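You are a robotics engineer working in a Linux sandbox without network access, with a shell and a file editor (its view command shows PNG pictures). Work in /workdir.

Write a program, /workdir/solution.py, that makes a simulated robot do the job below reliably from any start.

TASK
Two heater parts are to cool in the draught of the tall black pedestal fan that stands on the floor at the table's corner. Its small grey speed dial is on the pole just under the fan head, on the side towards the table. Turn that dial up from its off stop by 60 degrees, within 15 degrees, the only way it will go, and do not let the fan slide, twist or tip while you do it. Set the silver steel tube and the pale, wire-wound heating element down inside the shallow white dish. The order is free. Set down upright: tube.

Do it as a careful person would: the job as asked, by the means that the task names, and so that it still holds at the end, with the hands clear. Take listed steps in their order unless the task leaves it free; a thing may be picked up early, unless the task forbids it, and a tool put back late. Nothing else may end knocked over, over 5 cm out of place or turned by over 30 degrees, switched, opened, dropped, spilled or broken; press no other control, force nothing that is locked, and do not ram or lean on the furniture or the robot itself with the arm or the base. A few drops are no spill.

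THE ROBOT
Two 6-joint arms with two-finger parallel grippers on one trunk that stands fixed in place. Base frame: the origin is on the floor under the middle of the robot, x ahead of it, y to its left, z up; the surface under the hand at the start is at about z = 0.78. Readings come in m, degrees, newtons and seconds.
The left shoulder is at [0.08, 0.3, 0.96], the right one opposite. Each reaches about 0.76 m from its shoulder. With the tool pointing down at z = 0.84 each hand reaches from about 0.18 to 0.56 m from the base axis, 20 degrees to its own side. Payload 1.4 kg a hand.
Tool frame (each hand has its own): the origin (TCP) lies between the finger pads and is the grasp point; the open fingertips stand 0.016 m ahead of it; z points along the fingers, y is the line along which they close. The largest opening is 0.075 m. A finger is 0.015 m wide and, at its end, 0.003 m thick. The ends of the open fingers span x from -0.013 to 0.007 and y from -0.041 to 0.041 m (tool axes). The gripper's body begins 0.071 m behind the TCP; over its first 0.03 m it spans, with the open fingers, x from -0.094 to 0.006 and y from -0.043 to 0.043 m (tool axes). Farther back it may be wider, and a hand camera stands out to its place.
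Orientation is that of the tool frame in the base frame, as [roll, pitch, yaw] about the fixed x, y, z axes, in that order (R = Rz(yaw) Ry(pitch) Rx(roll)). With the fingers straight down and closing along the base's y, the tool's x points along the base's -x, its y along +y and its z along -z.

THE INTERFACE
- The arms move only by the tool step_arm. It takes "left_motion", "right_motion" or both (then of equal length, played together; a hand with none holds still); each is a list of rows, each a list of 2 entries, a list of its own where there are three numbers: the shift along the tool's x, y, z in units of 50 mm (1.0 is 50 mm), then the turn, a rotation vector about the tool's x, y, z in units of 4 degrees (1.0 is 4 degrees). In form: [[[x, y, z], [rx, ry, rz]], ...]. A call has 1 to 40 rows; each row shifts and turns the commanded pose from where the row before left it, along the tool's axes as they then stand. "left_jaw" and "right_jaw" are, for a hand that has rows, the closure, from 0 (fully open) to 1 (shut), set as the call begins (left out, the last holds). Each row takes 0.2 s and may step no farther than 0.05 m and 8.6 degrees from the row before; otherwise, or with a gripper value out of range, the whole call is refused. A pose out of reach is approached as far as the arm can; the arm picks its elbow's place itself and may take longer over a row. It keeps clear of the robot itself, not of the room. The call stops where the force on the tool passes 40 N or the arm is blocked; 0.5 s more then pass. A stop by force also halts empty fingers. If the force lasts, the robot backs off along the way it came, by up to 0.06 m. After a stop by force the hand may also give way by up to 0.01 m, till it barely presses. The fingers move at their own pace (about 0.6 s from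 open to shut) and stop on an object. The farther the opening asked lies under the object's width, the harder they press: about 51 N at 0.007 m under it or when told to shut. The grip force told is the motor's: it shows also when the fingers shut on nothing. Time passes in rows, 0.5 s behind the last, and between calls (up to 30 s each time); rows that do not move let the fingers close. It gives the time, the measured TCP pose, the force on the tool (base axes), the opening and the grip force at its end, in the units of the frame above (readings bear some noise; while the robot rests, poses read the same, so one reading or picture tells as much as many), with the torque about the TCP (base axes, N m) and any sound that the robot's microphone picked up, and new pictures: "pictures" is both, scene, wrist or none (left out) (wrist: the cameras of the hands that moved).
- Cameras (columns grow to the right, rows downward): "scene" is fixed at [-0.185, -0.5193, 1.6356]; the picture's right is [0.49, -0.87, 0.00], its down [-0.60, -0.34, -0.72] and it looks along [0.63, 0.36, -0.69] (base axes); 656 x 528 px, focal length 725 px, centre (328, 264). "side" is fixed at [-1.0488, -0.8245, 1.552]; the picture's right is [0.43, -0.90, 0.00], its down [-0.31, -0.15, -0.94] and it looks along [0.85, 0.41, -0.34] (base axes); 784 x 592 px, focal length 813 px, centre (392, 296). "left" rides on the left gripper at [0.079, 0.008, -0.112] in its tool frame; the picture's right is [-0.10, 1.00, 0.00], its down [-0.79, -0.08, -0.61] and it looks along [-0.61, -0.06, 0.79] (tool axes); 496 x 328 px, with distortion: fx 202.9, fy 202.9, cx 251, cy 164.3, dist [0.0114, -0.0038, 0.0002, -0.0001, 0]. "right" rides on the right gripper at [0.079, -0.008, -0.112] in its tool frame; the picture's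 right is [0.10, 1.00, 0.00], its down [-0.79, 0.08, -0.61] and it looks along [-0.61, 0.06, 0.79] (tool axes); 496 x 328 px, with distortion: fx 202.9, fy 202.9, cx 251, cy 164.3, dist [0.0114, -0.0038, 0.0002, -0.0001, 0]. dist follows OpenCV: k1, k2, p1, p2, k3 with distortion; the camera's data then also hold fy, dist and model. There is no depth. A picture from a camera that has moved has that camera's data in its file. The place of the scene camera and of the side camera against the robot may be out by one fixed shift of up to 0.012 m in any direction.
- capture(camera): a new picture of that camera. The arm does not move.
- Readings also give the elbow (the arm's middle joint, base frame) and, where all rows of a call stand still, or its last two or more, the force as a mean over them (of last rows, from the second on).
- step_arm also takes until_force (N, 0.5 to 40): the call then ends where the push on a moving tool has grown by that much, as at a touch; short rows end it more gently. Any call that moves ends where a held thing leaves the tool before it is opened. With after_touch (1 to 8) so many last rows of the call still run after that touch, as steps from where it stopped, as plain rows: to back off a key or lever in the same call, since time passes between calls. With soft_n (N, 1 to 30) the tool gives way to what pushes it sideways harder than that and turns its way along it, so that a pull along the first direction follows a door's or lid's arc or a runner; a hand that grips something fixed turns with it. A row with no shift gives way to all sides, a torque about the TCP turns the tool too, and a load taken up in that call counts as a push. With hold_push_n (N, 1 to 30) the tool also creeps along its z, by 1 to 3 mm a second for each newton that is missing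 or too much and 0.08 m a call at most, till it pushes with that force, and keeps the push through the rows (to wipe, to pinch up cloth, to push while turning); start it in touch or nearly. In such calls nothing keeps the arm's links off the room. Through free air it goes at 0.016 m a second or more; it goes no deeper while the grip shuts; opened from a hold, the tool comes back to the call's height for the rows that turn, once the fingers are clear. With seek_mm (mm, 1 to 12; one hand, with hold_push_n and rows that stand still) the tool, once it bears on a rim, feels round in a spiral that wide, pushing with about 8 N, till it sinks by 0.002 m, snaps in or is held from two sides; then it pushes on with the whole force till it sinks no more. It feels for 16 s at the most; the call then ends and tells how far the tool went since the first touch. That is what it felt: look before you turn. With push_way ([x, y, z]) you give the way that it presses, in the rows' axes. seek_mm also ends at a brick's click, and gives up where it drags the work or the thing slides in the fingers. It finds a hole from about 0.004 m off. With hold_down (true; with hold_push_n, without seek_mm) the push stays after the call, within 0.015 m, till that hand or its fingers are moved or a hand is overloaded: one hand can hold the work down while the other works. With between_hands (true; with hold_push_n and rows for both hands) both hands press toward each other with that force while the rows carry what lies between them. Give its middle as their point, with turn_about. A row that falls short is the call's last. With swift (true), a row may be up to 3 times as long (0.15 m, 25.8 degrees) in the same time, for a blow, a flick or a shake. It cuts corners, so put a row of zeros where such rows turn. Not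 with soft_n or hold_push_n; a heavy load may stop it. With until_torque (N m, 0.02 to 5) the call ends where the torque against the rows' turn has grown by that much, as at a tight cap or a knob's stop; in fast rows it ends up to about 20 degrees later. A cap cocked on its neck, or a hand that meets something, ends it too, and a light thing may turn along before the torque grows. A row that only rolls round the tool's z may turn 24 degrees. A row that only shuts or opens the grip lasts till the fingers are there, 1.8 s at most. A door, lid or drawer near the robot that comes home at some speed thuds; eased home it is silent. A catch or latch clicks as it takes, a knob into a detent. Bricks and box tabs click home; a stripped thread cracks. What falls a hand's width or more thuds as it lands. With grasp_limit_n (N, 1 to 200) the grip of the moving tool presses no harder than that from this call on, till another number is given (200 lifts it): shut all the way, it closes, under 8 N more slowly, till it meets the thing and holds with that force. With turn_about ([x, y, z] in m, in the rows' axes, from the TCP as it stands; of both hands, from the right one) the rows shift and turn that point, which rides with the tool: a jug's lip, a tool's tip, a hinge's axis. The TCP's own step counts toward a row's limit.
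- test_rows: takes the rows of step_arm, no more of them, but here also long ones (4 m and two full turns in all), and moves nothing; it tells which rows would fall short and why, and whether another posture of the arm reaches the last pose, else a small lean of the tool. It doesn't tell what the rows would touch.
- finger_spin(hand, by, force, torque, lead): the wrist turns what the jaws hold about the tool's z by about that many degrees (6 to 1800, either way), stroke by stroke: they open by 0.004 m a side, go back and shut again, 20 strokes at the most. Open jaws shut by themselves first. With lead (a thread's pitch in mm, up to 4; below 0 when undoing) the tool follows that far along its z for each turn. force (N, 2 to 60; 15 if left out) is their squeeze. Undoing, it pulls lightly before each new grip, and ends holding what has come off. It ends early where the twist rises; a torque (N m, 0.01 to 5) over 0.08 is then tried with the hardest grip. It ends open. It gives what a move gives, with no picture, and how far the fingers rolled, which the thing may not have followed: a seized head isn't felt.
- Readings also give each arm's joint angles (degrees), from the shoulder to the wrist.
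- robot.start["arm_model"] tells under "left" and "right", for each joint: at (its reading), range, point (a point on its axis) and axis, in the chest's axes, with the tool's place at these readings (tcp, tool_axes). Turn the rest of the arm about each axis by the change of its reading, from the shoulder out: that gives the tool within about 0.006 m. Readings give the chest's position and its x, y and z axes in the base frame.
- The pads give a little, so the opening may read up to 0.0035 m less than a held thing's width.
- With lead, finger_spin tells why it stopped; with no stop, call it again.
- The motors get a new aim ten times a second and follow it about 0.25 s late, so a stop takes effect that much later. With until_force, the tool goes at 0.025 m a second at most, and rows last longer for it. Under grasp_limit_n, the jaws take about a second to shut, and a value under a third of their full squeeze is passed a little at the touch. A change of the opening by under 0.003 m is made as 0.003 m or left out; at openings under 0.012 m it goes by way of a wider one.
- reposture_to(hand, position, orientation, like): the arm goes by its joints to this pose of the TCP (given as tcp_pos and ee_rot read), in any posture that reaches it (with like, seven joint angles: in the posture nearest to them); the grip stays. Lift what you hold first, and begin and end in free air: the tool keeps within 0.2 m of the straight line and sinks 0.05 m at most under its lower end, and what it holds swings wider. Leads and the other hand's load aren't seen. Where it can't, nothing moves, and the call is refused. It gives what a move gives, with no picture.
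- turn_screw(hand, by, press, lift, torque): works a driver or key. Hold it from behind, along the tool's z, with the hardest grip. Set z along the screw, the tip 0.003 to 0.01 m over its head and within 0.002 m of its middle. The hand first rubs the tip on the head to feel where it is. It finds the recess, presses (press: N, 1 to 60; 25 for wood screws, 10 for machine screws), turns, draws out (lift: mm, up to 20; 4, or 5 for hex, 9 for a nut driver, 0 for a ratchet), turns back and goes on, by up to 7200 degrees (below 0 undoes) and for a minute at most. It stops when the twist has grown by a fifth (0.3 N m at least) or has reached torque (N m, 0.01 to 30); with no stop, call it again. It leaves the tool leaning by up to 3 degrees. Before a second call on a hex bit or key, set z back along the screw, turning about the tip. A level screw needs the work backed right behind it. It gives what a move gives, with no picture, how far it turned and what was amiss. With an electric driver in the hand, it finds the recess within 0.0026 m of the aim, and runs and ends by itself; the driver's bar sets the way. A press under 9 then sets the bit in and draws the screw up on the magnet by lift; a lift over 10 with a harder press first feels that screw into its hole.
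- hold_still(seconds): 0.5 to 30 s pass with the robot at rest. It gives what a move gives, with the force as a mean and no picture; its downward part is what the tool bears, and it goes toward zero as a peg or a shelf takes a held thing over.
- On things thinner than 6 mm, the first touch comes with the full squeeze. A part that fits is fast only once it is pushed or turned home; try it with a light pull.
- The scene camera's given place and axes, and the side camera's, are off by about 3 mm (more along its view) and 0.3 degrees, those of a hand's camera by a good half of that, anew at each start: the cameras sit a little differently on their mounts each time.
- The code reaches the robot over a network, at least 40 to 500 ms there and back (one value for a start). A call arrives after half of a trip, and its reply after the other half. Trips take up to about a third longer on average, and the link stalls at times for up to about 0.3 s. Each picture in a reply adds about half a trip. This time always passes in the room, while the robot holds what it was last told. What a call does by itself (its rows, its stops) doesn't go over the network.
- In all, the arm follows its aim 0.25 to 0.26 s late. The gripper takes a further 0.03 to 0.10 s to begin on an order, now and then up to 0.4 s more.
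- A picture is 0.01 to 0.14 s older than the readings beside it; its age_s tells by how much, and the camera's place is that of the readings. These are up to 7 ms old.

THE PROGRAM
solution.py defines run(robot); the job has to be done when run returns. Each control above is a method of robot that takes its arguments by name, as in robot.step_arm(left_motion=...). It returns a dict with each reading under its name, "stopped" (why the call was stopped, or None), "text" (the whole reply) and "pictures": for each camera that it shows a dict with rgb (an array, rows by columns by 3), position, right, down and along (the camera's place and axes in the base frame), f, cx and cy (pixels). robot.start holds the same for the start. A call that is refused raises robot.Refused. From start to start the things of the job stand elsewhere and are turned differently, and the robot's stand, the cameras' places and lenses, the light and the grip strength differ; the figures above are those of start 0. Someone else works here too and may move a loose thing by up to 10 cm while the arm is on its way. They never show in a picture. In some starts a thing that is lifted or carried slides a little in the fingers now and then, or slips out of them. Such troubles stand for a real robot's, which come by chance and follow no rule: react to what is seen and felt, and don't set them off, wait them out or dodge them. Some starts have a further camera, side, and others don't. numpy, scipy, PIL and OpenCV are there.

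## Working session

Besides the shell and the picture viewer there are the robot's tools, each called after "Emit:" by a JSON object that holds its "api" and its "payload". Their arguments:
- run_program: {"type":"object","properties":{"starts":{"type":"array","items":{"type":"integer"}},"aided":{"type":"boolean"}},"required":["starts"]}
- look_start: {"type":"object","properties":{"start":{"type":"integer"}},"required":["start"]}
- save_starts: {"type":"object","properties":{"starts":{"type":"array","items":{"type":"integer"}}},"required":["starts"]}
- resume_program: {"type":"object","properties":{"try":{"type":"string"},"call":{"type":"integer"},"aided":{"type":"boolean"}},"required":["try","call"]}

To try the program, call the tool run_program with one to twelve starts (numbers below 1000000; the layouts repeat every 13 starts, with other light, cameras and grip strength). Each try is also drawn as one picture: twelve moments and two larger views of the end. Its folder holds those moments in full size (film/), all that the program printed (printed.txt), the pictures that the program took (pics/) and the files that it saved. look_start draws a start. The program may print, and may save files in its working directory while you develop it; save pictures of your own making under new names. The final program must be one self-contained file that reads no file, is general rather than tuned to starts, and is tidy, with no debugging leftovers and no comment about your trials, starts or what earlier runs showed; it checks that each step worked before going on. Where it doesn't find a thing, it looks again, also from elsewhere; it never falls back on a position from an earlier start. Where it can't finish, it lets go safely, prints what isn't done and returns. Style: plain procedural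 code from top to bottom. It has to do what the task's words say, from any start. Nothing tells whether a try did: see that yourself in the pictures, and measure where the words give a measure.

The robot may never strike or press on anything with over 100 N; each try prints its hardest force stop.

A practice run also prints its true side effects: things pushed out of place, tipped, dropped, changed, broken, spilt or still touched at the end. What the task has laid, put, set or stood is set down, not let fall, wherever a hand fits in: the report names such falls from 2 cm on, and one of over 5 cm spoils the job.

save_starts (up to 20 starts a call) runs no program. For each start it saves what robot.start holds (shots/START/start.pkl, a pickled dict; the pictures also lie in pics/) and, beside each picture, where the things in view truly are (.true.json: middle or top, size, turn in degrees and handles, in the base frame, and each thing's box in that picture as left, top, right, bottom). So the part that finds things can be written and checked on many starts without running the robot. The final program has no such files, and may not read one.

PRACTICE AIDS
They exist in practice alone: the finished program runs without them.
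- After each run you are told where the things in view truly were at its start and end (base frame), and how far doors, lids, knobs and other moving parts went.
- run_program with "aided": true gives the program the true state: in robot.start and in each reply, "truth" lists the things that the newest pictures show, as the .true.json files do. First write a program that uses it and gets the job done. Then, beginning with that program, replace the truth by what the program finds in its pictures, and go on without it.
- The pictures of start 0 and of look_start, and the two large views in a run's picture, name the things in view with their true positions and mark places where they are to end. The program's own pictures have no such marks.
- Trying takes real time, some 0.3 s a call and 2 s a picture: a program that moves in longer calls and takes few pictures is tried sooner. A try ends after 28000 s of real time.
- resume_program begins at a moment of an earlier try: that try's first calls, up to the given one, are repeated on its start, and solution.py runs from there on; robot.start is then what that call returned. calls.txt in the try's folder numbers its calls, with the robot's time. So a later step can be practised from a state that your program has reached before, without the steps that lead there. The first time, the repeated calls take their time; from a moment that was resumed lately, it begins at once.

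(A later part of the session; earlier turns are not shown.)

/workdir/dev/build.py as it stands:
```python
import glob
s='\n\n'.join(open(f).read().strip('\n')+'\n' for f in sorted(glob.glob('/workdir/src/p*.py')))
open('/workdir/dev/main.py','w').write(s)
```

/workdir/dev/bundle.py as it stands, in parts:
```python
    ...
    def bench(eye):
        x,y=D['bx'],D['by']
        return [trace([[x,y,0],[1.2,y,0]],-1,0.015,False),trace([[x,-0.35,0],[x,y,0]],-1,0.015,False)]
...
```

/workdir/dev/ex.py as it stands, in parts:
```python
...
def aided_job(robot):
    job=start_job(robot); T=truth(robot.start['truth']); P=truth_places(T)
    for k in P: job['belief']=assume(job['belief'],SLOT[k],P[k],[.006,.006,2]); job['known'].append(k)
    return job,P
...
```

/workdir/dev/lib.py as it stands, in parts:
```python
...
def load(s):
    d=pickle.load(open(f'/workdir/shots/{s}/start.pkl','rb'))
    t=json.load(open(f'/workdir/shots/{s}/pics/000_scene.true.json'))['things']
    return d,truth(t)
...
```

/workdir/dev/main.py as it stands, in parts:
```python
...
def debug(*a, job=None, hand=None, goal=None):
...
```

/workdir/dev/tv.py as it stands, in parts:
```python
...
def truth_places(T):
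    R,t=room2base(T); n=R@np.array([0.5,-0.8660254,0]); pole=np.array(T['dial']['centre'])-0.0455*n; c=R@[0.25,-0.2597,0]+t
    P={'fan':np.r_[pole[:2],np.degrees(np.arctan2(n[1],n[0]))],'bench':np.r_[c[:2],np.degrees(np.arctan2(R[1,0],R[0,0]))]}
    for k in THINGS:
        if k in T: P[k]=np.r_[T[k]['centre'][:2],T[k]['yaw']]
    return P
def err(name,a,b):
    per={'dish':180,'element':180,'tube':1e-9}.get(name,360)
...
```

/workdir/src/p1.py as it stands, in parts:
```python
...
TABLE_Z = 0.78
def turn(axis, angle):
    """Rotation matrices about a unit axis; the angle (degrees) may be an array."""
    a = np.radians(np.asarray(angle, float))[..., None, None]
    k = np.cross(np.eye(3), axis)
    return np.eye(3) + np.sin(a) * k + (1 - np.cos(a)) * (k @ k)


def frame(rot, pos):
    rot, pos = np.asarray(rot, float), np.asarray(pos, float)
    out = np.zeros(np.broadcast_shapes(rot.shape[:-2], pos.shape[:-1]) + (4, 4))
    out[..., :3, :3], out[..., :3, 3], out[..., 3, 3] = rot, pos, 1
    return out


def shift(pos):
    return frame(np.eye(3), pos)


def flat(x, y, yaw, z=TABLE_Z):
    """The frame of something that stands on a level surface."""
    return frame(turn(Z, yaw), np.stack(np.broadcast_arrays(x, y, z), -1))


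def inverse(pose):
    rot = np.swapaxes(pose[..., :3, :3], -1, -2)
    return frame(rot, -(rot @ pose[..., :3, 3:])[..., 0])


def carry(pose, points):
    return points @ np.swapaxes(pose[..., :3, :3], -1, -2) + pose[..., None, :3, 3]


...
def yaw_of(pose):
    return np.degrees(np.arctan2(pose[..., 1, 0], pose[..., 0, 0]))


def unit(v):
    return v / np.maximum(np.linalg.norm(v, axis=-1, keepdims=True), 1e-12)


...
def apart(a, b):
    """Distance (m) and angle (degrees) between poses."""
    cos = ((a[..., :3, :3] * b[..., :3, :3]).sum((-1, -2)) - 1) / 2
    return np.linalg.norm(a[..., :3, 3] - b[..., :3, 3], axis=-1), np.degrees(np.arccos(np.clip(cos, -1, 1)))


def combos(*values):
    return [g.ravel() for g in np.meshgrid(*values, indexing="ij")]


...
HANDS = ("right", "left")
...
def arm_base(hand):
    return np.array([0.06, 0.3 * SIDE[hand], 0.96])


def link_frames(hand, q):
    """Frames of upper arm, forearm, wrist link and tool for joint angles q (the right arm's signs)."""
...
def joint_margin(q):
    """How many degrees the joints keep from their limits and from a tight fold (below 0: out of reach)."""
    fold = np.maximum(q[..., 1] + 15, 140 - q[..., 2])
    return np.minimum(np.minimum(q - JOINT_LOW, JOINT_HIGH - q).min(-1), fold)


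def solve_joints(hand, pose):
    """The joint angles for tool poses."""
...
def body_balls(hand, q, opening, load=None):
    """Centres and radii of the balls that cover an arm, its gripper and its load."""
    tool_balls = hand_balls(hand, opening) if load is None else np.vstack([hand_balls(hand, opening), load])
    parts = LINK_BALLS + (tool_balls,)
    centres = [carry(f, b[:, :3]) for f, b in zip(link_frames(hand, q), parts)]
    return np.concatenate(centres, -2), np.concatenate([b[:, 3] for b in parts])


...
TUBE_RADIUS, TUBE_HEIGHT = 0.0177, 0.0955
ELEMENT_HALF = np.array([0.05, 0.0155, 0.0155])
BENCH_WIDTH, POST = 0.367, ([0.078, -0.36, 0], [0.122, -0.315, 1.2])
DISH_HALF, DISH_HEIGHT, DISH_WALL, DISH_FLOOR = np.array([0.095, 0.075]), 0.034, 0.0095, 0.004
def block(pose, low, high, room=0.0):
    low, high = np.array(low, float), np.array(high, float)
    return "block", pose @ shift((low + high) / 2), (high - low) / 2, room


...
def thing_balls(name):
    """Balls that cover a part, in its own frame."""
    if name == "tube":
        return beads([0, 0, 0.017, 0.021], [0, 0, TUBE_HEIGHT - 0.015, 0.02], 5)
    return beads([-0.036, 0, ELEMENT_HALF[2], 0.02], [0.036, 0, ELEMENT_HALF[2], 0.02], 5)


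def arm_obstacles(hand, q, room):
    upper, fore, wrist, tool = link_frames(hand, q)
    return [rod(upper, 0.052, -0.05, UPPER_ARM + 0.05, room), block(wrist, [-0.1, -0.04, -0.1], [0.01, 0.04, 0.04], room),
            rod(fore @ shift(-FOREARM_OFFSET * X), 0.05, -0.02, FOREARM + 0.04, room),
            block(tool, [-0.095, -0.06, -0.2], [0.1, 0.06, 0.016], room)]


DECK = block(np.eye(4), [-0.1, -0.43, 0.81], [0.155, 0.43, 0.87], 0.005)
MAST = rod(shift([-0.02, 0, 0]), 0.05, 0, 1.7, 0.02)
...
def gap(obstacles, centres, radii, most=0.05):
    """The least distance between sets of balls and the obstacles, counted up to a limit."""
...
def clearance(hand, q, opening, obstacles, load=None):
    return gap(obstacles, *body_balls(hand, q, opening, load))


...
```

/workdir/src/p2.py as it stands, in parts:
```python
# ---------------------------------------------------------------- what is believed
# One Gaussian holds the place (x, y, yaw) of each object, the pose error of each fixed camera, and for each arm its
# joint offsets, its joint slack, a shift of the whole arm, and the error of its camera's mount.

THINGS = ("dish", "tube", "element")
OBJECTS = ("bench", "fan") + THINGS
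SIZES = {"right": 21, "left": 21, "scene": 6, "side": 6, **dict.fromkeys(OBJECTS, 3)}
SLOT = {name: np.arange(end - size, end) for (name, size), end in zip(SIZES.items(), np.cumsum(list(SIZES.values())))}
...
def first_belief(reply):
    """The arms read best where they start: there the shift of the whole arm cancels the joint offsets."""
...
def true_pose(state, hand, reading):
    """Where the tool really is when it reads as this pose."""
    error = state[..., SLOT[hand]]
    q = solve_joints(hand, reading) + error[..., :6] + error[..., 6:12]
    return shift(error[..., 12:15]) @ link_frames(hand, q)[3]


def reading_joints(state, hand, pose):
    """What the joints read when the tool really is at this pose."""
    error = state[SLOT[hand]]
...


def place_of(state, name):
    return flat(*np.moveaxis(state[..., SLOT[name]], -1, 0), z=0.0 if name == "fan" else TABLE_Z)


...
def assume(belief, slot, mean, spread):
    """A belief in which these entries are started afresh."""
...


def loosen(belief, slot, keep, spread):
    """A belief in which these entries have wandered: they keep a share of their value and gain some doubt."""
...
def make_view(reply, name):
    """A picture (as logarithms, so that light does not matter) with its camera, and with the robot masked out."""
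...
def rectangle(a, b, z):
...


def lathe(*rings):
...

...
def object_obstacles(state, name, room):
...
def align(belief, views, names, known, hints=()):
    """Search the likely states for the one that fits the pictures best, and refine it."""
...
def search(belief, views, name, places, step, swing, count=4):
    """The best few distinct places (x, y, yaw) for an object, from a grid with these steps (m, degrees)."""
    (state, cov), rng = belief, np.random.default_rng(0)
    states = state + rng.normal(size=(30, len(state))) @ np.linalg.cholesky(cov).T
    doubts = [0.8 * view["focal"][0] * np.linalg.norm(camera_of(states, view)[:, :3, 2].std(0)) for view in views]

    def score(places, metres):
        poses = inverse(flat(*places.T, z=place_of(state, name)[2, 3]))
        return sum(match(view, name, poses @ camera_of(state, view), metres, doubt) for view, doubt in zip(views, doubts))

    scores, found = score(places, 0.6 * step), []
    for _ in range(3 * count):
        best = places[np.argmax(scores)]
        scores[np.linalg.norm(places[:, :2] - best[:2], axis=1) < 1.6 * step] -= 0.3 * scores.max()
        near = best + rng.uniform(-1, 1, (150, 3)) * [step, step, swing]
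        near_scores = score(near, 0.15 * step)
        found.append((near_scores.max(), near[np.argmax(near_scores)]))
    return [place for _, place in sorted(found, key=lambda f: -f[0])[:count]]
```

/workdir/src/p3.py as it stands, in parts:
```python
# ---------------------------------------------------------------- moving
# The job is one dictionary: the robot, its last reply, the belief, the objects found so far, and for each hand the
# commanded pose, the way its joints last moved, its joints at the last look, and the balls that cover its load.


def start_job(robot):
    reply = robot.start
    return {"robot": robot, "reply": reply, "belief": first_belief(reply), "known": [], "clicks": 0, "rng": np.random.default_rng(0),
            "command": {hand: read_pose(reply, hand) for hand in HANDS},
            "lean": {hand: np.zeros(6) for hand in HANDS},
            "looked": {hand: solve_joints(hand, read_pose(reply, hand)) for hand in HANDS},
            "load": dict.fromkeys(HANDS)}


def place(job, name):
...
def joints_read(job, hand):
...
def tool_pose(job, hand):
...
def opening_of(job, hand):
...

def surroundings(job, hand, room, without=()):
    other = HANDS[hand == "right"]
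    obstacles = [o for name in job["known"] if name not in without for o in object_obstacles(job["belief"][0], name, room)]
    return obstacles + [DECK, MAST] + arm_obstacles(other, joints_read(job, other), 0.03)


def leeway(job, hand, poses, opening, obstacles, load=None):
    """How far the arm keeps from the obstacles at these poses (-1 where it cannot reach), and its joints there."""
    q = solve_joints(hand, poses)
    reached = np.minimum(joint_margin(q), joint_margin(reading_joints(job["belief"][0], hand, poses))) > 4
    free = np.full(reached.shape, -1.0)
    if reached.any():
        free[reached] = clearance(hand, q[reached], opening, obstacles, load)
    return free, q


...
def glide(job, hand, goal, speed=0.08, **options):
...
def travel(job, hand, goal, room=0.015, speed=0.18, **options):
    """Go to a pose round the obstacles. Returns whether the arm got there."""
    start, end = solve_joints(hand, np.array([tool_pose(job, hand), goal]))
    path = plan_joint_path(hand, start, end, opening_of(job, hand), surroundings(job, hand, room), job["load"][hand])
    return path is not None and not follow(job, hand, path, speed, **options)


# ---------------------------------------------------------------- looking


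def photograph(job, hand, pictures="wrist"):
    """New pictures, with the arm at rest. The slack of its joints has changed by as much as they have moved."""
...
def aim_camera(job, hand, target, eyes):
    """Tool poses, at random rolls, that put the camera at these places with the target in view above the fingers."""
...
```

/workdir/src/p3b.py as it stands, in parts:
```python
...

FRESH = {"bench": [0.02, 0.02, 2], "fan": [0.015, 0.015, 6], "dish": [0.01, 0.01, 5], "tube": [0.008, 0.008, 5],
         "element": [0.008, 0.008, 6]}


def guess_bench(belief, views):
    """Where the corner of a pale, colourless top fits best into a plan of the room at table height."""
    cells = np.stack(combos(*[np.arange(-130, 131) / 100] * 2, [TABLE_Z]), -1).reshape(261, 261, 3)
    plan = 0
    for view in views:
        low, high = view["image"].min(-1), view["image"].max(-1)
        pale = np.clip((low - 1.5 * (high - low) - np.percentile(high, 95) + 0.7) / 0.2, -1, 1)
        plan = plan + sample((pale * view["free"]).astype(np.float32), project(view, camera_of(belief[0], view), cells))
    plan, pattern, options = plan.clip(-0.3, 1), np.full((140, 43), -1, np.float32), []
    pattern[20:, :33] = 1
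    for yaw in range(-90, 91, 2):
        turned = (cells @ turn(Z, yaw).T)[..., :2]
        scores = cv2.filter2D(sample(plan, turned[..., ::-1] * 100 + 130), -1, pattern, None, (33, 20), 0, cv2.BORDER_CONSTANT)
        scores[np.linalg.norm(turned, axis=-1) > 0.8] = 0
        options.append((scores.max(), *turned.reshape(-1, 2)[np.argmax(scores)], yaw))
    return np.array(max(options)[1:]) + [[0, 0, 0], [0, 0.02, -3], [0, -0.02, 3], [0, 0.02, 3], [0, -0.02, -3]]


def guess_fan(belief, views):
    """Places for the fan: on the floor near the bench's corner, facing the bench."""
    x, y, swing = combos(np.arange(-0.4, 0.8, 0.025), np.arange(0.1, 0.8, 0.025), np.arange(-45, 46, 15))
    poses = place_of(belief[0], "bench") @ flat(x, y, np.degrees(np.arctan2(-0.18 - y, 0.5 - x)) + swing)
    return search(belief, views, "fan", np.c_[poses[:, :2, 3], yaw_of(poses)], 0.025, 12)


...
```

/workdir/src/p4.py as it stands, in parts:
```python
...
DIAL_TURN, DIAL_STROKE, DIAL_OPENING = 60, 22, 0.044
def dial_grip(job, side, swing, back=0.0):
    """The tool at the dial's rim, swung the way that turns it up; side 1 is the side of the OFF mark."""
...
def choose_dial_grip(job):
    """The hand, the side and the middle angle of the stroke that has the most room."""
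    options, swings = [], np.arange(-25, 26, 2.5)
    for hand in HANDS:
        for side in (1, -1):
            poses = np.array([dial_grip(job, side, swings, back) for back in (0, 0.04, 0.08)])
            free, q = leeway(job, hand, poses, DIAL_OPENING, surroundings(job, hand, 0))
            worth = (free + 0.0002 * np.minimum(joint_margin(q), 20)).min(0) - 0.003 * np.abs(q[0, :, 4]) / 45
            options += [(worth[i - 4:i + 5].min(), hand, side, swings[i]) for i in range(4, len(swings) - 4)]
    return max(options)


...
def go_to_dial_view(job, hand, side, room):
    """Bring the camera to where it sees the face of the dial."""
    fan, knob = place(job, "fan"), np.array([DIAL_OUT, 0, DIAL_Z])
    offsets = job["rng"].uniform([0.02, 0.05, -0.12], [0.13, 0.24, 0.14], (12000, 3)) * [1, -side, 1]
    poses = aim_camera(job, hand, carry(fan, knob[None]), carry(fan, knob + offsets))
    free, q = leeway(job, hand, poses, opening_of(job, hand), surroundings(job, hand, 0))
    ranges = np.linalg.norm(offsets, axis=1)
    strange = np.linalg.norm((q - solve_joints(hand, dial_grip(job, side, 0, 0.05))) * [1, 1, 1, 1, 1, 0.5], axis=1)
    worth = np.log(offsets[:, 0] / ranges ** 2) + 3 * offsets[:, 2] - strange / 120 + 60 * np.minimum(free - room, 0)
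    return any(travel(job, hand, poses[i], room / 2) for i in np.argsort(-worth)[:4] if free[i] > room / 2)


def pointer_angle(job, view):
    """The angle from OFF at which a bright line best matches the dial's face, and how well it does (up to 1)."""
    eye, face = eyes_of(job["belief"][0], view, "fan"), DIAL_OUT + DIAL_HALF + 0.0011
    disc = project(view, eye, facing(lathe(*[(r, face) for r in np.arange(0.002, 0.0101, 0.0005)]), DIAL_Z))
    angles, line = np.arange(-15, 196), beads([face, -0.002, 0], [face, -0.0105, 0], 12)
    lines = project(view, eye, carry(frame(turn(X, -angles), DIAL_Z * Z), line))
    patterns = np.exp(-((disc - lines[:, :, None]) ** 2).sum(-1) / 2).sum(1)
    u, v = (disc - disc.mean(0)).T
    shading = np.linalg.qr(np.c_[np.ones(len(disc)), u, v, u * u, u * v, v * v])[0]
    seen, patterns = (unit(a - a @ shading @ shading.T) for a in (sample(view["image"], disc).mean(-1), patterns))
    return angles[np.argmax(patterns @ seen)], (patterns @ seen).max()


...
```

View /workdir/v/a.png

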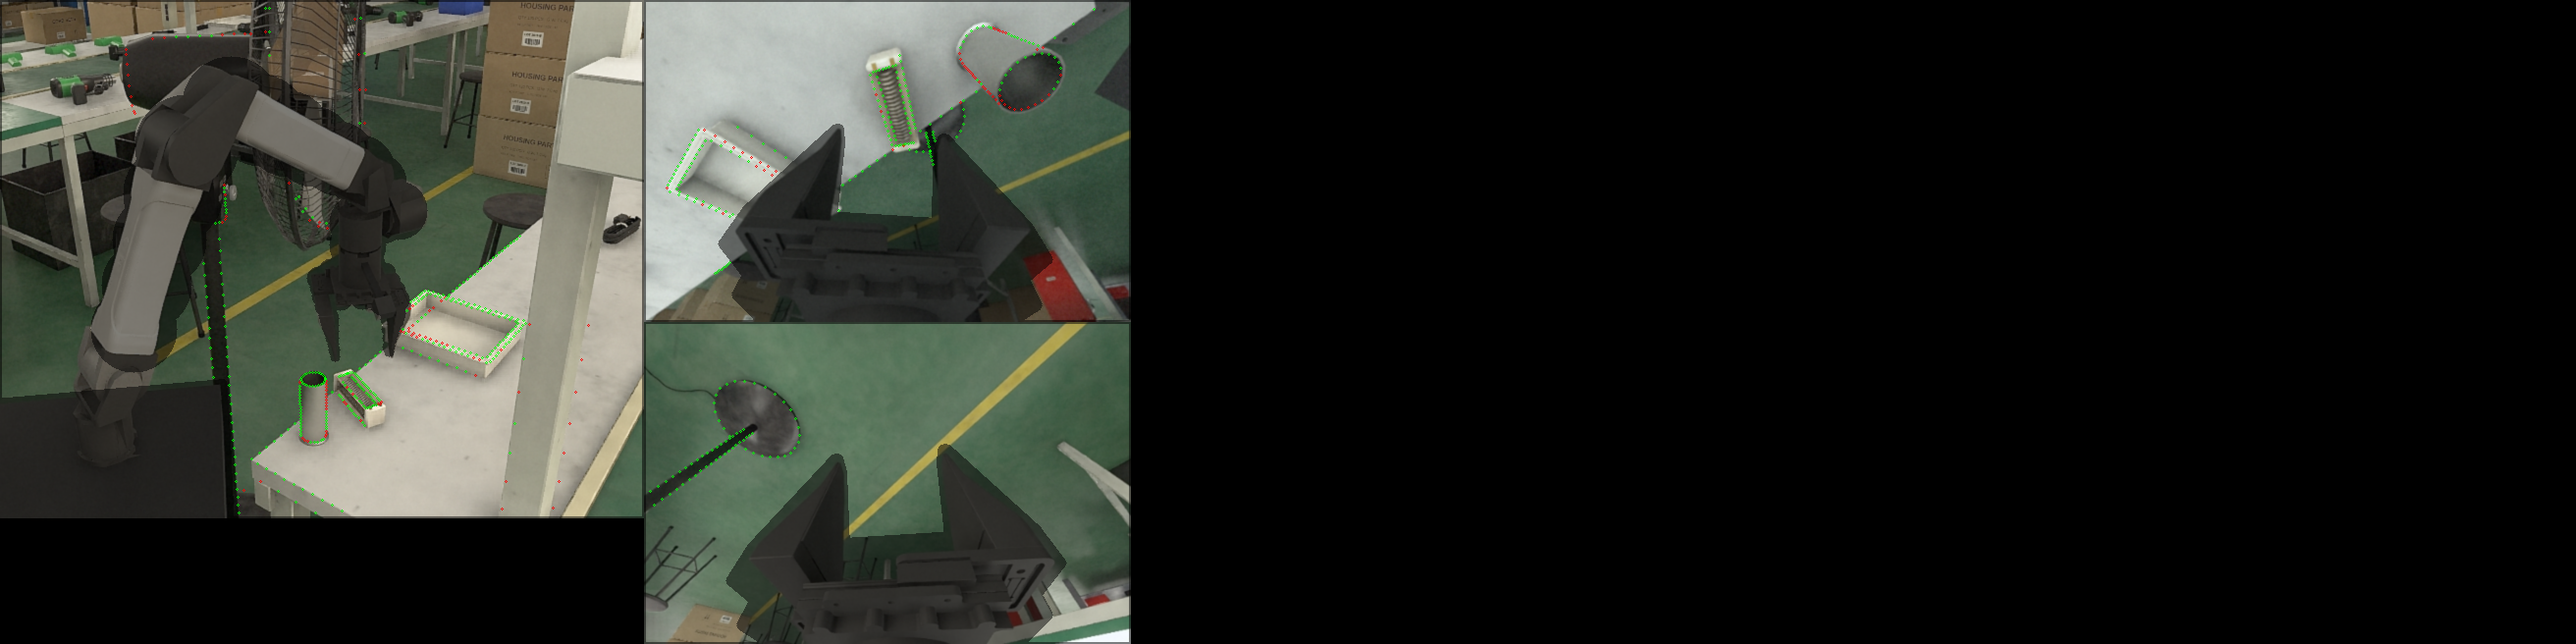

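```bash
cd /workdir; cp -r src /tmp/src_bak1; python - <<'E'
p=open('src/p2.py').read()
p=p.replace('''# One Gaussian holds the place (x, y, yaw) of each object, the pose error of each fixed camera, and for each arm its
# joint offsets, its joint slack, a shift of the whole arm, and the error of its camera's mount.

THINGS = ("dish", "tube", "element")
''','''# One Gaussian holds the place (x, y, yaw, z, pitch, roll) of each object, the pose error of each fixed camera, and for
# each arm its joint offsets, its joint slack, a shift of the whole arm, and the error of its camera's mount.

PARTS = ("element", "tube")
THINGS = ("dish",) + PARTS
''')
p=p.replace("**dict.fromkeys(OBJECTS, 3)}","**dict.fromkeys(OBJECTS, 6)}")
p=p.replace('''def place_of(state, name):
    return flat(*np.moveaxis(state[..., SLOT[name]], -1, 0), z=0.0 if name == "fan" else TABLE_Z)
''','''def pose_of(values):
    x, y, yaw, z, pitch, roll = np.moveaxis(values, -1, 0)
    return flat(x, y, yaw, z) @ frame(turn(Y, pitch) @ turn(X, roll), 0 * Z)


def values_of(pose):
    (x, y, z), (a, b, c) = np.moveaxis(pose[..., :3, 3], -1, 0), np.moveaxis(pose[..., 2, :3], -1, 0)
    return np.stack([x, y, yaw_of(pose), z, *np.degrees([np.arctan2(-a, np.hypot(b, c)), np.arctan2(b, c)])], -1)


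def place_of(state, name):
    return pose_of(state[..., SLOT[name]])
''')
p=p.replace('''"""The best few distinct places (x, y, yaw) for an object, from a grid with these steps (m, degrees)."""''','''"""The best few distinct places for an object, from a grid with these steps (m, degrees)."""''')
p=p.replace("poses = inverse(flat(*places.T, z=place_of(state, name)[2, 3]))","poses = inverse(pose_of(places))")
p=p.replace("rng.uniform(-1, 1, (150, 3)) * [step, step, swing]","rng.uniform(-1, 1, (150, 6)) * [step, step, swing, 0, 0, 0]")
open('src/p2.py','w').write(p)

p=open('src/p3.py').read()
p=p.replace('''# The job is one dictionary: the robot, its last reply, the belief, the objects found so far, and for each hand the
# commanded pose, the way its joints last moved, its joints at the last look, and the balls that cover its load.
''','''# The job is one dictionary: the robot, its last reply, the belief, the objects found so far, the part that is held
# with the tool's pose in that part's frame, and for each hand the commanded pose, the way its joints last moved, and
# its joints at the last look.
''')
p=p.replace('''"known": [], "clicks": 0, "rng": np.random.default_rng(0),
''','''"known": [], "held": None, "grip": None,
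            "clicks": 0, "rng": np.random.default_rng(0),
''')
p=p.replace('''for hand in HANDS},
            "load": dict.fromkeys(HANDS)}''','''for hand in HANDS}}''')
p=p.replace('''def surroundings(job, hand, room, without=()):
    other = HANDS[hand == "right"]
    obstacles = [o for name in job["known"] if name not in without for o in object_obstacles(job["belief"][0], name, room)]
    return obstacles + [DECK, MAST] + arm_obstacles(other, joints_read(job, other), 0.03)


def leeway(job, hand, poses, opening, obstacles, load=None):
    """How far the arm keeps from the obstacles at these poses (-1 where it cannot reach), and its joints there."""
    q = solve_joints(hand, poses)
    reached = np.minimum(joint_margin(q), joint_margin(reading_joints(job["belief"][0], hand, poses))) > 4
    free = np.full(reached.shape, -1.0)
    if reached.any():
        free[reached] = clearance(hand, q[reached], opening, obstacles, load)
    return free, q
''','''def load_of(job):
    """Balls in the tool frame that cover the held part."""
    if job["held"] is None:
        return None
    balls = thing_balls(job["held"])
    return np.c_[carry(inverse(job["grip"]), balls[:, :3]), balls[:, 3]]


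def own_body(job, hand):
    other = HANDS[hand == "right"]
    return [DECK, MAST] + arm_obstacles(other, joints_read(job, other), 0.03)


def surroundings(job, hand, room):
    """All that an arm must keep clear of. While a thing is missing, it may stand anywhere on the bench."""
    obstacles = [o for name in job["known"] if name != job["held"] for o in object_obstacles(job["belief"][0], name, room)]
    if "bench" in job["known"] and not set(THINGS) <= set(job["known"]):
        obstacles.append(block(place(job, "bench"), [0, -BENCH_WIDTH, 0], [2.5, 0, TUBE_HEIGHT + DISH_FLOOR], room))
    return obstacles + own_body(job, hand)


def reach_margin(job, hand, poses):
    """The joints at these poses, and by how many degrees they keep within reach; one less for each missing mm."""
    q = solve_joints(hand, poses)
    margin = np.minimum(joint_margin(q), joint_margin(reading_joints(job["belief"][0], hand, poses)))
    return q, margin - 1000 * apart(link_frames(hand, q)[3], poses)[0]


def leeway(job, hand, poses, opening):
    """How far the arm keeps from its surroundings at these poses (-1 where it cannot reach), and its joints there."""
    q, margin = reach_margin(job, hand, poses)
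    free = np.full(margin.shape, -1.0)
    if np.any(margin > 4):
        free[margin > 4] = clearance(hand, q[margin > 4], opening, surroundings(job, hand, 0), load_of(job))
    return free, q
''')
p=p.replace('surroundings(job, hand, room), job["load"][hand])','surroundings(job, hand, room), load_of(job))')
p=p.replace('''

# ---------------------------------------------------------------- looking
''','''

def rise(job, hand):
    """Take the hand up and back in a straight line, just far enough to have room."""
    now = tool_pose(job, hand)
    back, up = combos(np.arange(0, 0.101, 0.02), np.arange(0, 0.161, 0.02))
    offsets = up[:, None] * Z + back[:, None] * unit((arm_base(hand) - now[:3, 3]) * [1, 1, 0])
    free = leeway(job, hand, shift(np.linspace(0, offsets, 7)) @ now, opening_of(job, hand))[0]
    worth = np.minimum(free[-1], 0.035) + 5 * np.minimum(free.min(0) - min(free[0, 0], 0.01), 0) - 0.05 * up - 0.08 * back
    if np.argmax(worth) > 0:
        glide(job, hand, shift(offsets[np.argmax(worth)]) @ now)


# ---------------------------------------------------------------- looking
''')
p+='''

def go_to_view(job, hand, target, eyes, merits, room, posture=None):
    """Bring the camera to the best of these places that has room and needs no strange posture."""
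    poses = aim_camera(job, hand, target, eyes)
    free, q = leeway(job, hand, poses, opening_of(job, hand))
    strange = np.linalg.norm((q - (joints_read(job, hand) if posture is None else posture)) * [1, 1, 1, 1, 1, 0.5], axis=1)
    worth = merits - strange / 120 + 60 * np.minimum(free - room, 0) + np.minimum(joint_margin(q) - 20, 0) / 30
    return any(travel(job, hand, poses[i], room / 2) for i in np.argsort(-worth)[:4] if free[i] > room / 2)
'''
open('src/p3.py','w').write(p)

p=open('src/p4.py').read()
p=p.replace("leeway(job, hand, poses, DIAL_OPENING, surroundings(job, hand, 0))","leeway(job, hand, poses, DIAL_OPENING)")
a=p.index("    poses = aim_camera(job, hand, carry(fan, knob[None])"); b=p.index("\n\ndef pointer_angle")
p=p[:a]+'''    merits = np.log(offsets[:, 0] / (offsets ** 2).sum(1)) + 3 * offsets[:, 2]
    posture = solve_joints(hand, dial_grip(job, side, 0, 0.05))
    return go_to_view(job, hand, carry(fan, knob[None]), carry(fan, knob + offsets), merits, room, posture)
'''+p[b:]
open('src/p4.py','w').write(p)

p=open('src/p3b.py').read()
p=p.replace('''FRESH = {"bench": [0.02, 0.02, 2], "fan": [0.015, 0.015, 6], "dish": [0.01, 0.01, 5], "tube": [0.008, 0.008, 5],
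         "element": [0.008, 0.008, 6]}
''','''FRESH = {name: [metres, metres, degrees, 0.0003, 0.05, 0.05] for name, metres, degrees in
         (("bench", 0.02, 2), ("fan", 0.015, 6), ("dish", 0.01, 5), ("element", 0.008, 6), ("tube", 0.008, 5))}
''')
p=p.replace("    return np.array(max(options)[1:]) + [[0, 0, 0], [0, 0.02, -3], [0, -0.02, 3], [0, 0.02, 3], [0, -0.02, -3]]\n",
'''    return values_of(flat(*max(options)[1:]) @ flat(0, np.array([0, 0.02, 0.02, -0.02, -0.02]), [0, 3, -3, 3, -3], 0))
''')
a=p.index("    poses = place_of(belief[0], \"bench\") @ flat(x, y, np.degrees")
p=p[:a]+'''    poses = place_of(belief[0], "bench") @ flat(x, y, np.degrees(np.arctan2(-0.18 - y, 0.5 - x)) + swing, -TABLE_Z)
    places = search(belief, views, "fan", values_of(poses), 0.025, 12, 3)
    return [*places, *values_of(pose_of(places[0]) @ flat(0, 0, [-30, -15, 15, 30], 0))]


def guess_thing(belief, views, name, known):
    """Places for a loose thing on the bench or in the dish, clear of the known ones."""
    step, swing = {"dish": (0.016, 8), "tube": (0.008, 180), "element": (0.012, 10)}[name]
    x, y, yaw = combos(np.arange(0, 0.85, step), np.arange(-0.005, -BENCH_WIDTH, -step), np.arange(0, 180, 1.5 * swing))
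    poses = place_of(belief[0], "bench") @ flat(x, y, yaw, 0)
    if name != "dish":
        if "dish" in known:
            poses[wall_gap(inverse(place_of(belief[0], "dish")) @ poses, name) > -0.015, 2, 3] += DISH_FLOOR
        taken = [o for other in known for o in object_obstacles(belief[0], other, 0)]
        poses = poses[gap(taken, carry(poses, thing_balls(name)[:, :3] + 0.005 * Z), 0) > 0.003]
    return search(belief, views, name, values_of(poses), step, swing)


def find(belief, views, name, known):
    """The state in which an object shows best in these pictures, with its found and its visible edges."""
    if name in THINGS:
        guesses = guess_thing(belief, views, name, known)
    else:
        guesses = guess_fan(belief, views) if name == "fan" else guess_bench(belief, views)
    fits = [align(assume(belief, SLOT[name], guess, FRESH[name]), views, [name], known + [name]) for guess in guesses]
    belief, score, tally = max(fits, key=lambda fit: fit[1])
    debug("find", name, belief[0][SLOT[name]], round(score), tally[name].round(), [round(f[1]) for f in fits])
    return belief[0], *tally[name]


def study(job, views, wanted=()):
    """Bring the belief up to these pictures: search for the wanted objects that are missing or fit poorly, and give
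    up the things that have left their places. Returns the names of the objects that show well."""
    before, untried, hints = job["belief"], list(wanted), []
    while True:
        known = job["known"]
        names = [name for name in known if name != job["held"]]
        job["belief"], _, tally = align(before, views, names, known, hints) if names else (before, 0, {})
        debug("tally", {name: t.round().tolist() for name, t in tally.items()})
        for name in [name for name in untried if name not in tally or tally[name][0] < 0.85 * tally[name][1] - 10]:
            if name != "bench" and "bench" not in known:
                return []
            untried.remove(name)
            others = [other for other in known if other != name]
            state, found, visible = find((job["belief"][0], job["belief"][1] + 0.1 * before[1]), views, name, others)
            if found > max(25, (0.55 if name in THINGS else 0.4) * visible, 1.1 * tally.get(name, [0])[0] + 5):
                before = assume(before, SLOT[name], state[SLOT[name]], FRESH[name])
                job["known"], hints = others + [name], [state]
                break
        else:
            gone = [name for name in names if name in THINGS and tally[name][0] < 0.4 * tally[name][1] - 6]
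            if not gone:
                return [name for name in names if tally[name][0] > max(12, 0.45 * tally[name][1])]
            job["known"] = [name for name in known if name not in gone]


def gauge_grip(job, view):
    """Measure how the held part sits in the fingers. Returns whether it showed well."""
    name, (state, cov) = job["held"], job["belief"]
    tool = true_pose(state, view["name"], view["reading"])
    guess = values_of(tool @ inverse(job["grip"]))
    trial = assume((state, 1e-6 * cov), SLOT[name], guess, [0.006, 0.006, 4, 0.006, 6, 6])
    (state, _), _, tally = align(trial, [view], [name], [name])
    found, visible = tally[name]
    debug("grip", tally[name].round(), (values_of(job["grip"] @ inverse(tool) @ place_of(state, name)) * [1000, 1000, 1, 1000, 1, 1]).round(1))
    if found > max(15, 0.5 * visible):
        job["grip"] = inverse(place_of(state, name)) @ tool
    job["belief"] = assume(job["belief"], SLOT[name], values_of(tool @ inverse(job["grip"])), FRESH[name])
    return found > max(15, 0.5 * visible)


def look(job, hand, wanted=(), pictures="wrist"):
    """Take pictures and study them. Returns the names of the objects that show well."""
    views = photograph(job, hand, pictures)
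    for name in THINGS:
        job["belief"] = loosen(job["belief"], SLOT[name][:3], 1, [0.001, 0.001, 0.5])
    in_hand = [job["held"] for view in views if job["held"] and view["name"] == hand and gauge_grip(job, view)]
    return in_hand + study(job, views, wanted)


def nearest_hand(point):
    return min(HANDS, key=lambda hand: np.linalg.norm(point - arm_base(hand)))


def look_down_at(job, hand, target, wanted):
    """Look at a place on the bench from above, and with the fixed cameras."""
    offsets = job["rng"].uniform([-0.3, -0.3, 0.2], [0.3, 0.3, 0.34], (8000, 3))
    rise(job, hand)
    go_to_view(job, hand, target, target + offsets, -8 * np.linalg.norm(offsets[:, :2], axis=1), 0.035)
    return look(job, hand, wanted, "both")


def find_room(job):
    """Find the bench and the fan, and then make sure of them with the hand that is farther from the bench."""
    start = job["reply"]
    views = [make_view(start, name) for name in start["pictures"]]
    for attempt in range(4):
        study(job, views, OBJECTS[:2])
        if "fan" in job["known"]:
            break
        for hand in HANDS:
            glide(job, hand, shift(0.015 * Z) @ tool_pose(job, hand) @ frame(turn(Z, (-1) ** attempt * 20), 0 * Z))
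        views = photograph(job, "left") + photograph(job, "right", "both")
    else:
        return False
    hand = HANDS[nearest_hand(place(job, "bench")[:3, 3]) == "right"]
    target = carry(place(job, "fan"), np.array([[0.05, 0, 1.08]]))
    eyes = arm_base(hand) + job["rng"].uniform([0.05, -0.3, -0.1], [0.45, 0.3, 0.2], (8000, 3))
    if go_to_view(job, hand, target, eyes, -10 * np.abs(np.linalg.norm(eyes - target, axis=1) - 0.5), 0.045):
        views = views + photograph(job, hand)
    rough = job["belief"], job["known"]
    job["belief"], job["known"] = first_belief(start), []
    study(job, views, OBJECTS)
    if "fan" not in job["known"]:
        job["belief"], job["known"] = rough
    return True


def find_things(job, hand):
    """Search along the bench until all loose things are known. Returns whether they are."""
    for x, y in ((0.3, -0.15), (0.5, -0.18), (0.12, -0.15), (0.4, -0.08), (0.25, -0.25), (0.6, -0.12)):
        missing = [name for name in THINGS if name not in job["known"]]
        if missing:
            look_down_at(job, hand, carry(place(job, "bench"), np.array([[x, y, 0]]))[0], missing)
    return set(THINGS) <= set(job["known"])
'''
open('src/p3b.py','w').write(p)

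p=open('src/p1.py').read()
p=p.replace('''def arm_obstacles(''','''def wall_gap(poses, name):
    """How far a part keeps inside the walls, at these poses in the dish's frame."""
    shape = lathe((TUBE_RADIUS + 0.002, 0), (TUBE_RADIUS, TUBE_HEIGHT)) if name == "tube" else rectangle(*ELEMENT_HALF)
    return (DISH_HALF - DISH_WALL - np.abs(carry(poses, shape)[..., :2])).min((-1, -2))


def arm_obstacles(''')
open('src/p1.py','w').write(p)
E
cat > src/p5.py <<'E'
# ---------------------------------------------------------------- choosing the grips and the spots in the dish
# A choice for a part is: the tool's tilt, the grip's place along the part, the side that the tool comes from, and the
# part's x, y and yaw in the dish.

CHOICE_RANGE = np.array([70, 0.03, 180, 0.07, 0.05, 180])
PART_WIDTH = {"element": 0.028, "tube": 2 * TUBE_RADIUS}
TAKE_ROOM, LEAVE_ROOM, HOVER = 0.028, 0.02, 0.048


def grip_of(job, name, choice):
    """The tool's pose in the part's frame."""
    if name == job["held"]:
        return job["grip"]
    tilt, along, side = np.moveaxis(choice[..., :3], -1, 0)
    if name == "tube":
        return frame(turn(Z, side) @ turn(Y, 180 - tilt), (0.064 + 0.6 * along[..., None]) * Z)
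    return frame(turn(Z, 180 * np.round(side / 180)) @ turn(Y, 180 - tilt), along[..., None] * X + 0.022 * Z)


def spot_of(choice):
    """The part's pose in the dish's frame."""
    return flat(choice[..., 3], choice[..., 4], choice[..., 5], DISH_FLOOR)


def backed(pose, metres):
    return pose @ shift(-metres * Z)


def strains(job, hand, order, choices):
    """For each row of choices, how tight each of its margins is: 0 is ample, 1 is the least that will do."""
    def strain(margin, least, ample):
        return np.atleast_2d(np.maximum(ample - margin, 0) / (ample - least))

    dish, rows, placed = place(job, "dish"), [], []
    for i, name in enumerate(order):
        grip, spot, balls = grip_of(job, name, choices[:, i]), dish @ spot_of(choices[:, i]), thing_balls(name)
        stages = [(spot @ grip, LEAVE_ROOM, 0.05)] + [(place(job, name) @ grip, TAKE_ROOM, 0.08)] * (name != job["held"])
        for pose, room, back in stages:
            q, margin = reach_margin(job, hand, np.array([pose, shift(HOVER * Z) @ pose, backed(pose, back)]))
            centres, radii = body_balls(hand, q, PART_WIDTH[name] + room)
            tips = np.linalg.norm(centres - link_frames(hand, q)[3][..., None, :3, 3], axis=-1) < 0.045
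            rows += [strain(margin.min(0), 5, 35), strain(gap(own_body(job, hand), centres, radii).min(0), 0, 0.04)]
            for other in [other for other in job["known"] if other not in order[:i + 1]]:
                points = centres + 0.025 * tips[..., None] * Z * (other == "bench")
                free = gap(object_obstacles(job["belief"][0], other, 0), points, radii).min(0)
                rows.append(strain(free, *{"fan": (0.012, 0.05), "dish": (0.002, 0.025)}.get(other, (0.005, 0.035))))
            for others, sizes in placed:
                spans = np.linalg.norm(centres[..., None, :] - others[:, None], axis=-1) - radii[:, None] - sizes
                rows.append(strain(spans.min((0, 2, 3)), 0.005, 0.035))
        centres = carry(spot, balls[:, :3])
        for others, sizes in placed:
            spans = np.linalg.norm(centres[:, :, None] - others[:, None], axis=-1) - balls[:, 3:] - sizes
            rows.append(strain(spans.min((1, 2)), 0.003, 0.035))
        for other in [other for other in PARTS if other in job["known"] and other not in order]:
            rows.append(strain(gap(object_obstacles(job["belief"][0], other, 0), centres, balls[:, 3]), 0.003, 0.035))
        rows += [strain(wall_gap(spot_of(choices[:, i]), name), 0.004, 0.028), np.abs(choices[None, :, i, 1]) / 0.045]
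        placed.append((centres, balls[:, 3]))
    return np.vstack(rows).T


def choose(job, hand, order, seeds=None, rounds=40):
    """Breed the best choices for moving the parts in this order. Returns their cost, tightest strain and themselves."""
    rng = job["rng"]
    brood = rng.uniform(-1, 1, (600, len(order), 6)) * CHOICE_RANGE if seeds is None else seeds[None]
    best, costs = brood[:0], np.zeros(0)
    for _ in range(rounds):
        best, costs = np.concatenate([best, brood]), np.r_[costs, (strains(job, hand, order, brood) ** 3).sum(1)]
        best, costs = best[np.argsort(costs)[:30]], np.sort(costs)[:30]
        brood = best[rng.integers(len(best), size=(200, len(order))), np.arange(len(order))]
        sizes = np.exp(rng.uniform(-4, 0.3, (len(brood), len(order), 1))) * (rng.random(brood.shape) < 0.4)
        brood = brood + rng.normal(size=brood.shape) * sizes * CHOICE_RANGE
        brood[..., 2::3] = (brood[..., 2::3] + 180) % 360 - 180
        brood = brood.clip(-CHOICE_RANGE, CHOICE_RANGE)
    return costs[0], strains(job, hand, order, best[:1]).max(), best[0]
E
cd dev; python build.py; python - <<'E'
s=open('tv.py').read()
s=s.replace('''    return P
''','''    P={k:np.r_[v,0 if k=='fan' else TABLE_Z,0,0] for k,v in P.items()}
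    return P
''')
open('tv.py','w').write(s)
s=open('ex.py').read().replace("[.006,.006,2]","[.006,.006,2,.0003,.05,.05]"); open('ex.py','w').write(s)
E
cat > c1.py <<'E'
from tv import *
def true_job(s):
    d,T=load(s); P=truth_places(T)
    class R: start=d
    job=start_job(R)
    for k in P: job['belief']=assume(job['belief'],SLOT[k],P[k],FRESH[k]); job['known'].append(k)
    return job
if __name__=='__main__':
  for s in map(int,sys.argv[1:]):
    job=true_job(s)
    for order in (PARTS,PARTS[::-1]):
        t=time.time(); c,w,ch=choose(job,'right',order)
        print(s,order[0][:2],'%.1fs cost %.2f worst %.2f'%(time.time()-t,c,w),(ch*[1,1000,1,1000,1000,1]).round().astype(int).tolist(),flush=True)
E
export OMP_NUM_THREADS=1 OPENBLAS_NUM_THREADS=1; (python c1.py 0 1 2 3 4 5 6 > /tmp/o1 2>&1 &  python c1.py 7 8 9 10 11 12 > /tmp/o2 2>&1; wait); cat /tmp/o1 /tmp/o2
```

```text
0 el 3.4s cost 0.74 worst 0.57 [[-8, -4, -63, -16, -2, 139], [-6, -1, -57, 50, 30, 54]]
0 tu 3.2s cost 1.00 worst 0.71 [[25, 13, -25, 49, -29, -70], [11, 14, -75, -13, 18, -165]]
1 el 3.2s cost 4.65 worst 1.30 [[52, -30, 65, 5, -21, -175], [53, 15, 79, 54, 35, 91]]
1 tu 3.2s cost 4.77 worst 1.30 [[67, 11, 163, -8, 30, 18], [51, -25, -49, 15, -23, -172]]
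2 el 3.1s cost 0.69 worst 0.79 [[22, 6, 123, -24, -1, -50], [38, 3, 49, 44, 23, 5]]
2 tu 3.1s cost 0.83 worst 0.70 [[37, 5, 48, 46, 20, 10], [17, 14, 112, -35, 0, -84]]
3 el 3.2s cost 0.97 worst 0.89 [[13, 4, 120, 22, 0, 129], [29, 1, 89, -44, -25, -156]]
3 tu 3.3s cost 0.43 worst 0.50 [[44, 4, 92, 48, -28, -114], [-7, 2, 140, -17, 16, 22]]
4 el 3.2s cost 0.23 worst 0.53 [[45, -4, -44, 30, 0, 90], [50, -1, -161, -41, -12, -115]]
4 tu 3.1s cost 0.35 worst 0.53 [[59, 0, -62, 45, 25, 130], [44, -14, -19, -32, 0, 91]]
5 el 3.1s cost 9.05 worst 1.72 [[47, 3, -25, 42, -18, 116], [61, 3, 25, -43, -22, 88]]
5 tu 3.2s cost 9.01 worst 1.69 [[69, 16, 107, -44, -25, -1], [51, 16, 68, 49, -15, 115]]
6 el 3.4s cost 1.06 worst 0.65 [[26, -15, 45, -26, 0, 92], [37, -3, 130, 40, -6, -63]]
6 tu 3.4s cost 1.14 worst 0.72 [[41, 7, 128, -47, 26, -15], [32, -5, 35, 34, 0, 82]]
7 el 3.2s cost 1.60 worst 0.83 [[48, -4, 46, -27, 6, -46], [65, 14, 56, 46, 25, -97]]
7 tu 3.0s cost 2.60 worst 0.81 [[60, 1, 56, -56, -37, -111], [51, -12, -49, 3, 8, -37]]
8 el 3.0s cost 1.29 worst 0.82 [[23, -7, -133, 9, -16, -17], [61, -5, 168, 50, 31, -46]]
8 tu 3.1s cost 1.04 worst 0.74 [[51, -3, 56, -44, 15, 127], [-7, -8, 125, 34, 0, 100]]
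9 el 3.3s cost 0.23 worst 0.53 [[26, 4, 0, 29, 0, 90], [36, -1, -111, -42, -22, -103]]
9 tu 3.3s cost 0.53 worst 0.60 [[36, 6, 171, 47, 25, -64], [30, -3, -25, -35, 0, 98]]
10 el 3.3s cost 0.20 worst 0.41 [[33, -6, 6, -20, 0, -46], [39, 5, 119, 46, 26, -157]]
10 tu 3.2s cost 0.45 worst 0.58 [[37, 1, 116, 49, 25, -158], [37, 8, -14, -34, 0, -61]]
11 el 3.3s cost 0.47 worst 0.54 [[34, -6, 34, -28, -1, -55], [47, -11, 123, 43, 22, -154]]
11 tu 3.2s cost 1.25 worst 0.72 [[52, 4, -108, -55, -35, 51], [41, 18, -46, 17, 21, -17]]
12 el 3.2s cost 3.97 worst 1.43 [[50, 30, 153, 36, 0, -90], [61, 3, -11, -41, -20, 121]]
12 tu 3.1s cost 1.60 worst 0.71 [[65, 13, 62, 48, 22, 32], [50, 30, 125, -13, 0, -85]]
```

```bash
cd /workdir/dev; cat > c2.py <<'E'
from c1 import *
def labels(job,order):
    L=[]
    for i,n in enumerate(order):
        for st in ['put']+['take']*(n!=job['held']):
            L+=[f'{n[:2]}.{st}.{x}' for x in ['reach','body']+[o for o in job['known'] if o not in order[:i+1]]+['placed']*i]
        L+=[n[:2]+'.apart']*(i+len([o for o in PARTS if o in job['known'] and o not in order]))+[n[:2]+'.wall',n[:2]+'.along']
    return L
if __name__=='__main__':
  for s in map(int,sys.argv[1:]):
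    job=true_job(s)
    for order in (PARTS,PARTS[::-1]):
      for k in range(2):
        t=time.time(); c,w,ch=choose(job,'right',order,rounds=120); S=strains(job,'right',order,ch[None])[0]
        print(s,order[0][:2],'cost %.2f'%c,(ch*[1,1000,1,1000,1000,1]).round().astype(int).tolist(),' '.join('%s %.2f'%(l,v) for l,v in zip(labels(job,order),S) if v>.6),flush=True)
E
export OMP_NUM_THREADS=1 OPENBLAS_NUM_THREADS=1; (python c2.py 1 7 > /tmp/o1 2>&1 &  python c2.py 5 > /tmp/o2 2>&1; wait); cat /tmp/o1 /tmp/o2
```

```text
1 el cost 4.39 [[51, -24, 78, 14, -24, -170], [62, 4, 79, 13, 32, 98]] el.put.bench 0.63 el.take.reach 1.30 el.take.body 1.00 tu.apart 0.64
1 el cost 4.37 [[51, -24, 79, 14, 23, 171], [63, 7, 79, 14, -31, 109]] el.put.bench 0.64 el.take.reach 1.30 el.take.body 1.00 tu.apart 0.67
1 tu cost 4.97 [[63, 8, 72, 1, -32, 112], [51, -29, -4, 17, 25, 175]] el.put.bench 0.63 el.put.dish 0.69 el.take.reach 1.31 el.take.body 0.98 el.along 0.65
1 tu cost 4.64 [[67, 20, 164, -9, -31, 18], [52, -26, -66, 16, 25, 173]] el.put.bench 0.64 el.put.dish 0.64 el.take.reach 1.30 el.take.body 0.99
7 el cost 1.53 [[48, -2, 39, -28, 6, -47], [65, 12, 58, 42, 27, -97]] el.put.reach 0.64 el.take.tube 0.80 el.wall 0.66
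7 el cost 2.13 [[49, 0, -19, -23, 13, -33], [62, 4, 57, -53, -33, -109]] el.take.tube 0.81 el.wall 0.66 tu.apart 0.66 tu.wall 0.63
7 tu cost 0.94 [[67, 16, 59, 48, 28, -97], [49, -7, -52, -24, 4, -45]] 
7 tu cost 2.37 [[58, 4, -35, -57, -36, -20], [51, -10, 17, -1, 8, -38]] tu.wall 0.78 el.put.reach 0.65 el.put.dish 0.68 el.put.placed 0.83 el.take.bench 0.71
5 el cost 8.55 [[53, 22, -62, 50, -17, 118], [62, 6, 20, -29, -22, 99]] el.put.reach 0.85 el.put.bench 0.73 el.put.dish 0.86 el.take.bench 1.66 el.wall 1.27
5 el cost 8.50 [[51, 17, -23, 51, -16, 116], [63, 5, 24, -34, -21, 99]] el.put.reach 0.88 el.put.dish 0.96 el.take.bench 1.65 el.wall 1.28
5 tu cost 8.51 [[63, 7, 24, -43, -24, 87], [51, 19, -26, 52, -16, 116]] el.put.reach 0.85 el.put.bench 0.64 el.put.dish 0.97 el.take.bench 1.67 el.wall 1.25
5 tu cost 8.51 [[63, 9, 21, -41, -22, 91], [50, 15, 52, 51, -16, 114]] el.put.reach 0.89 el.put.dish 0.98 el.take.bench 1.66 el.wall 1.26
```

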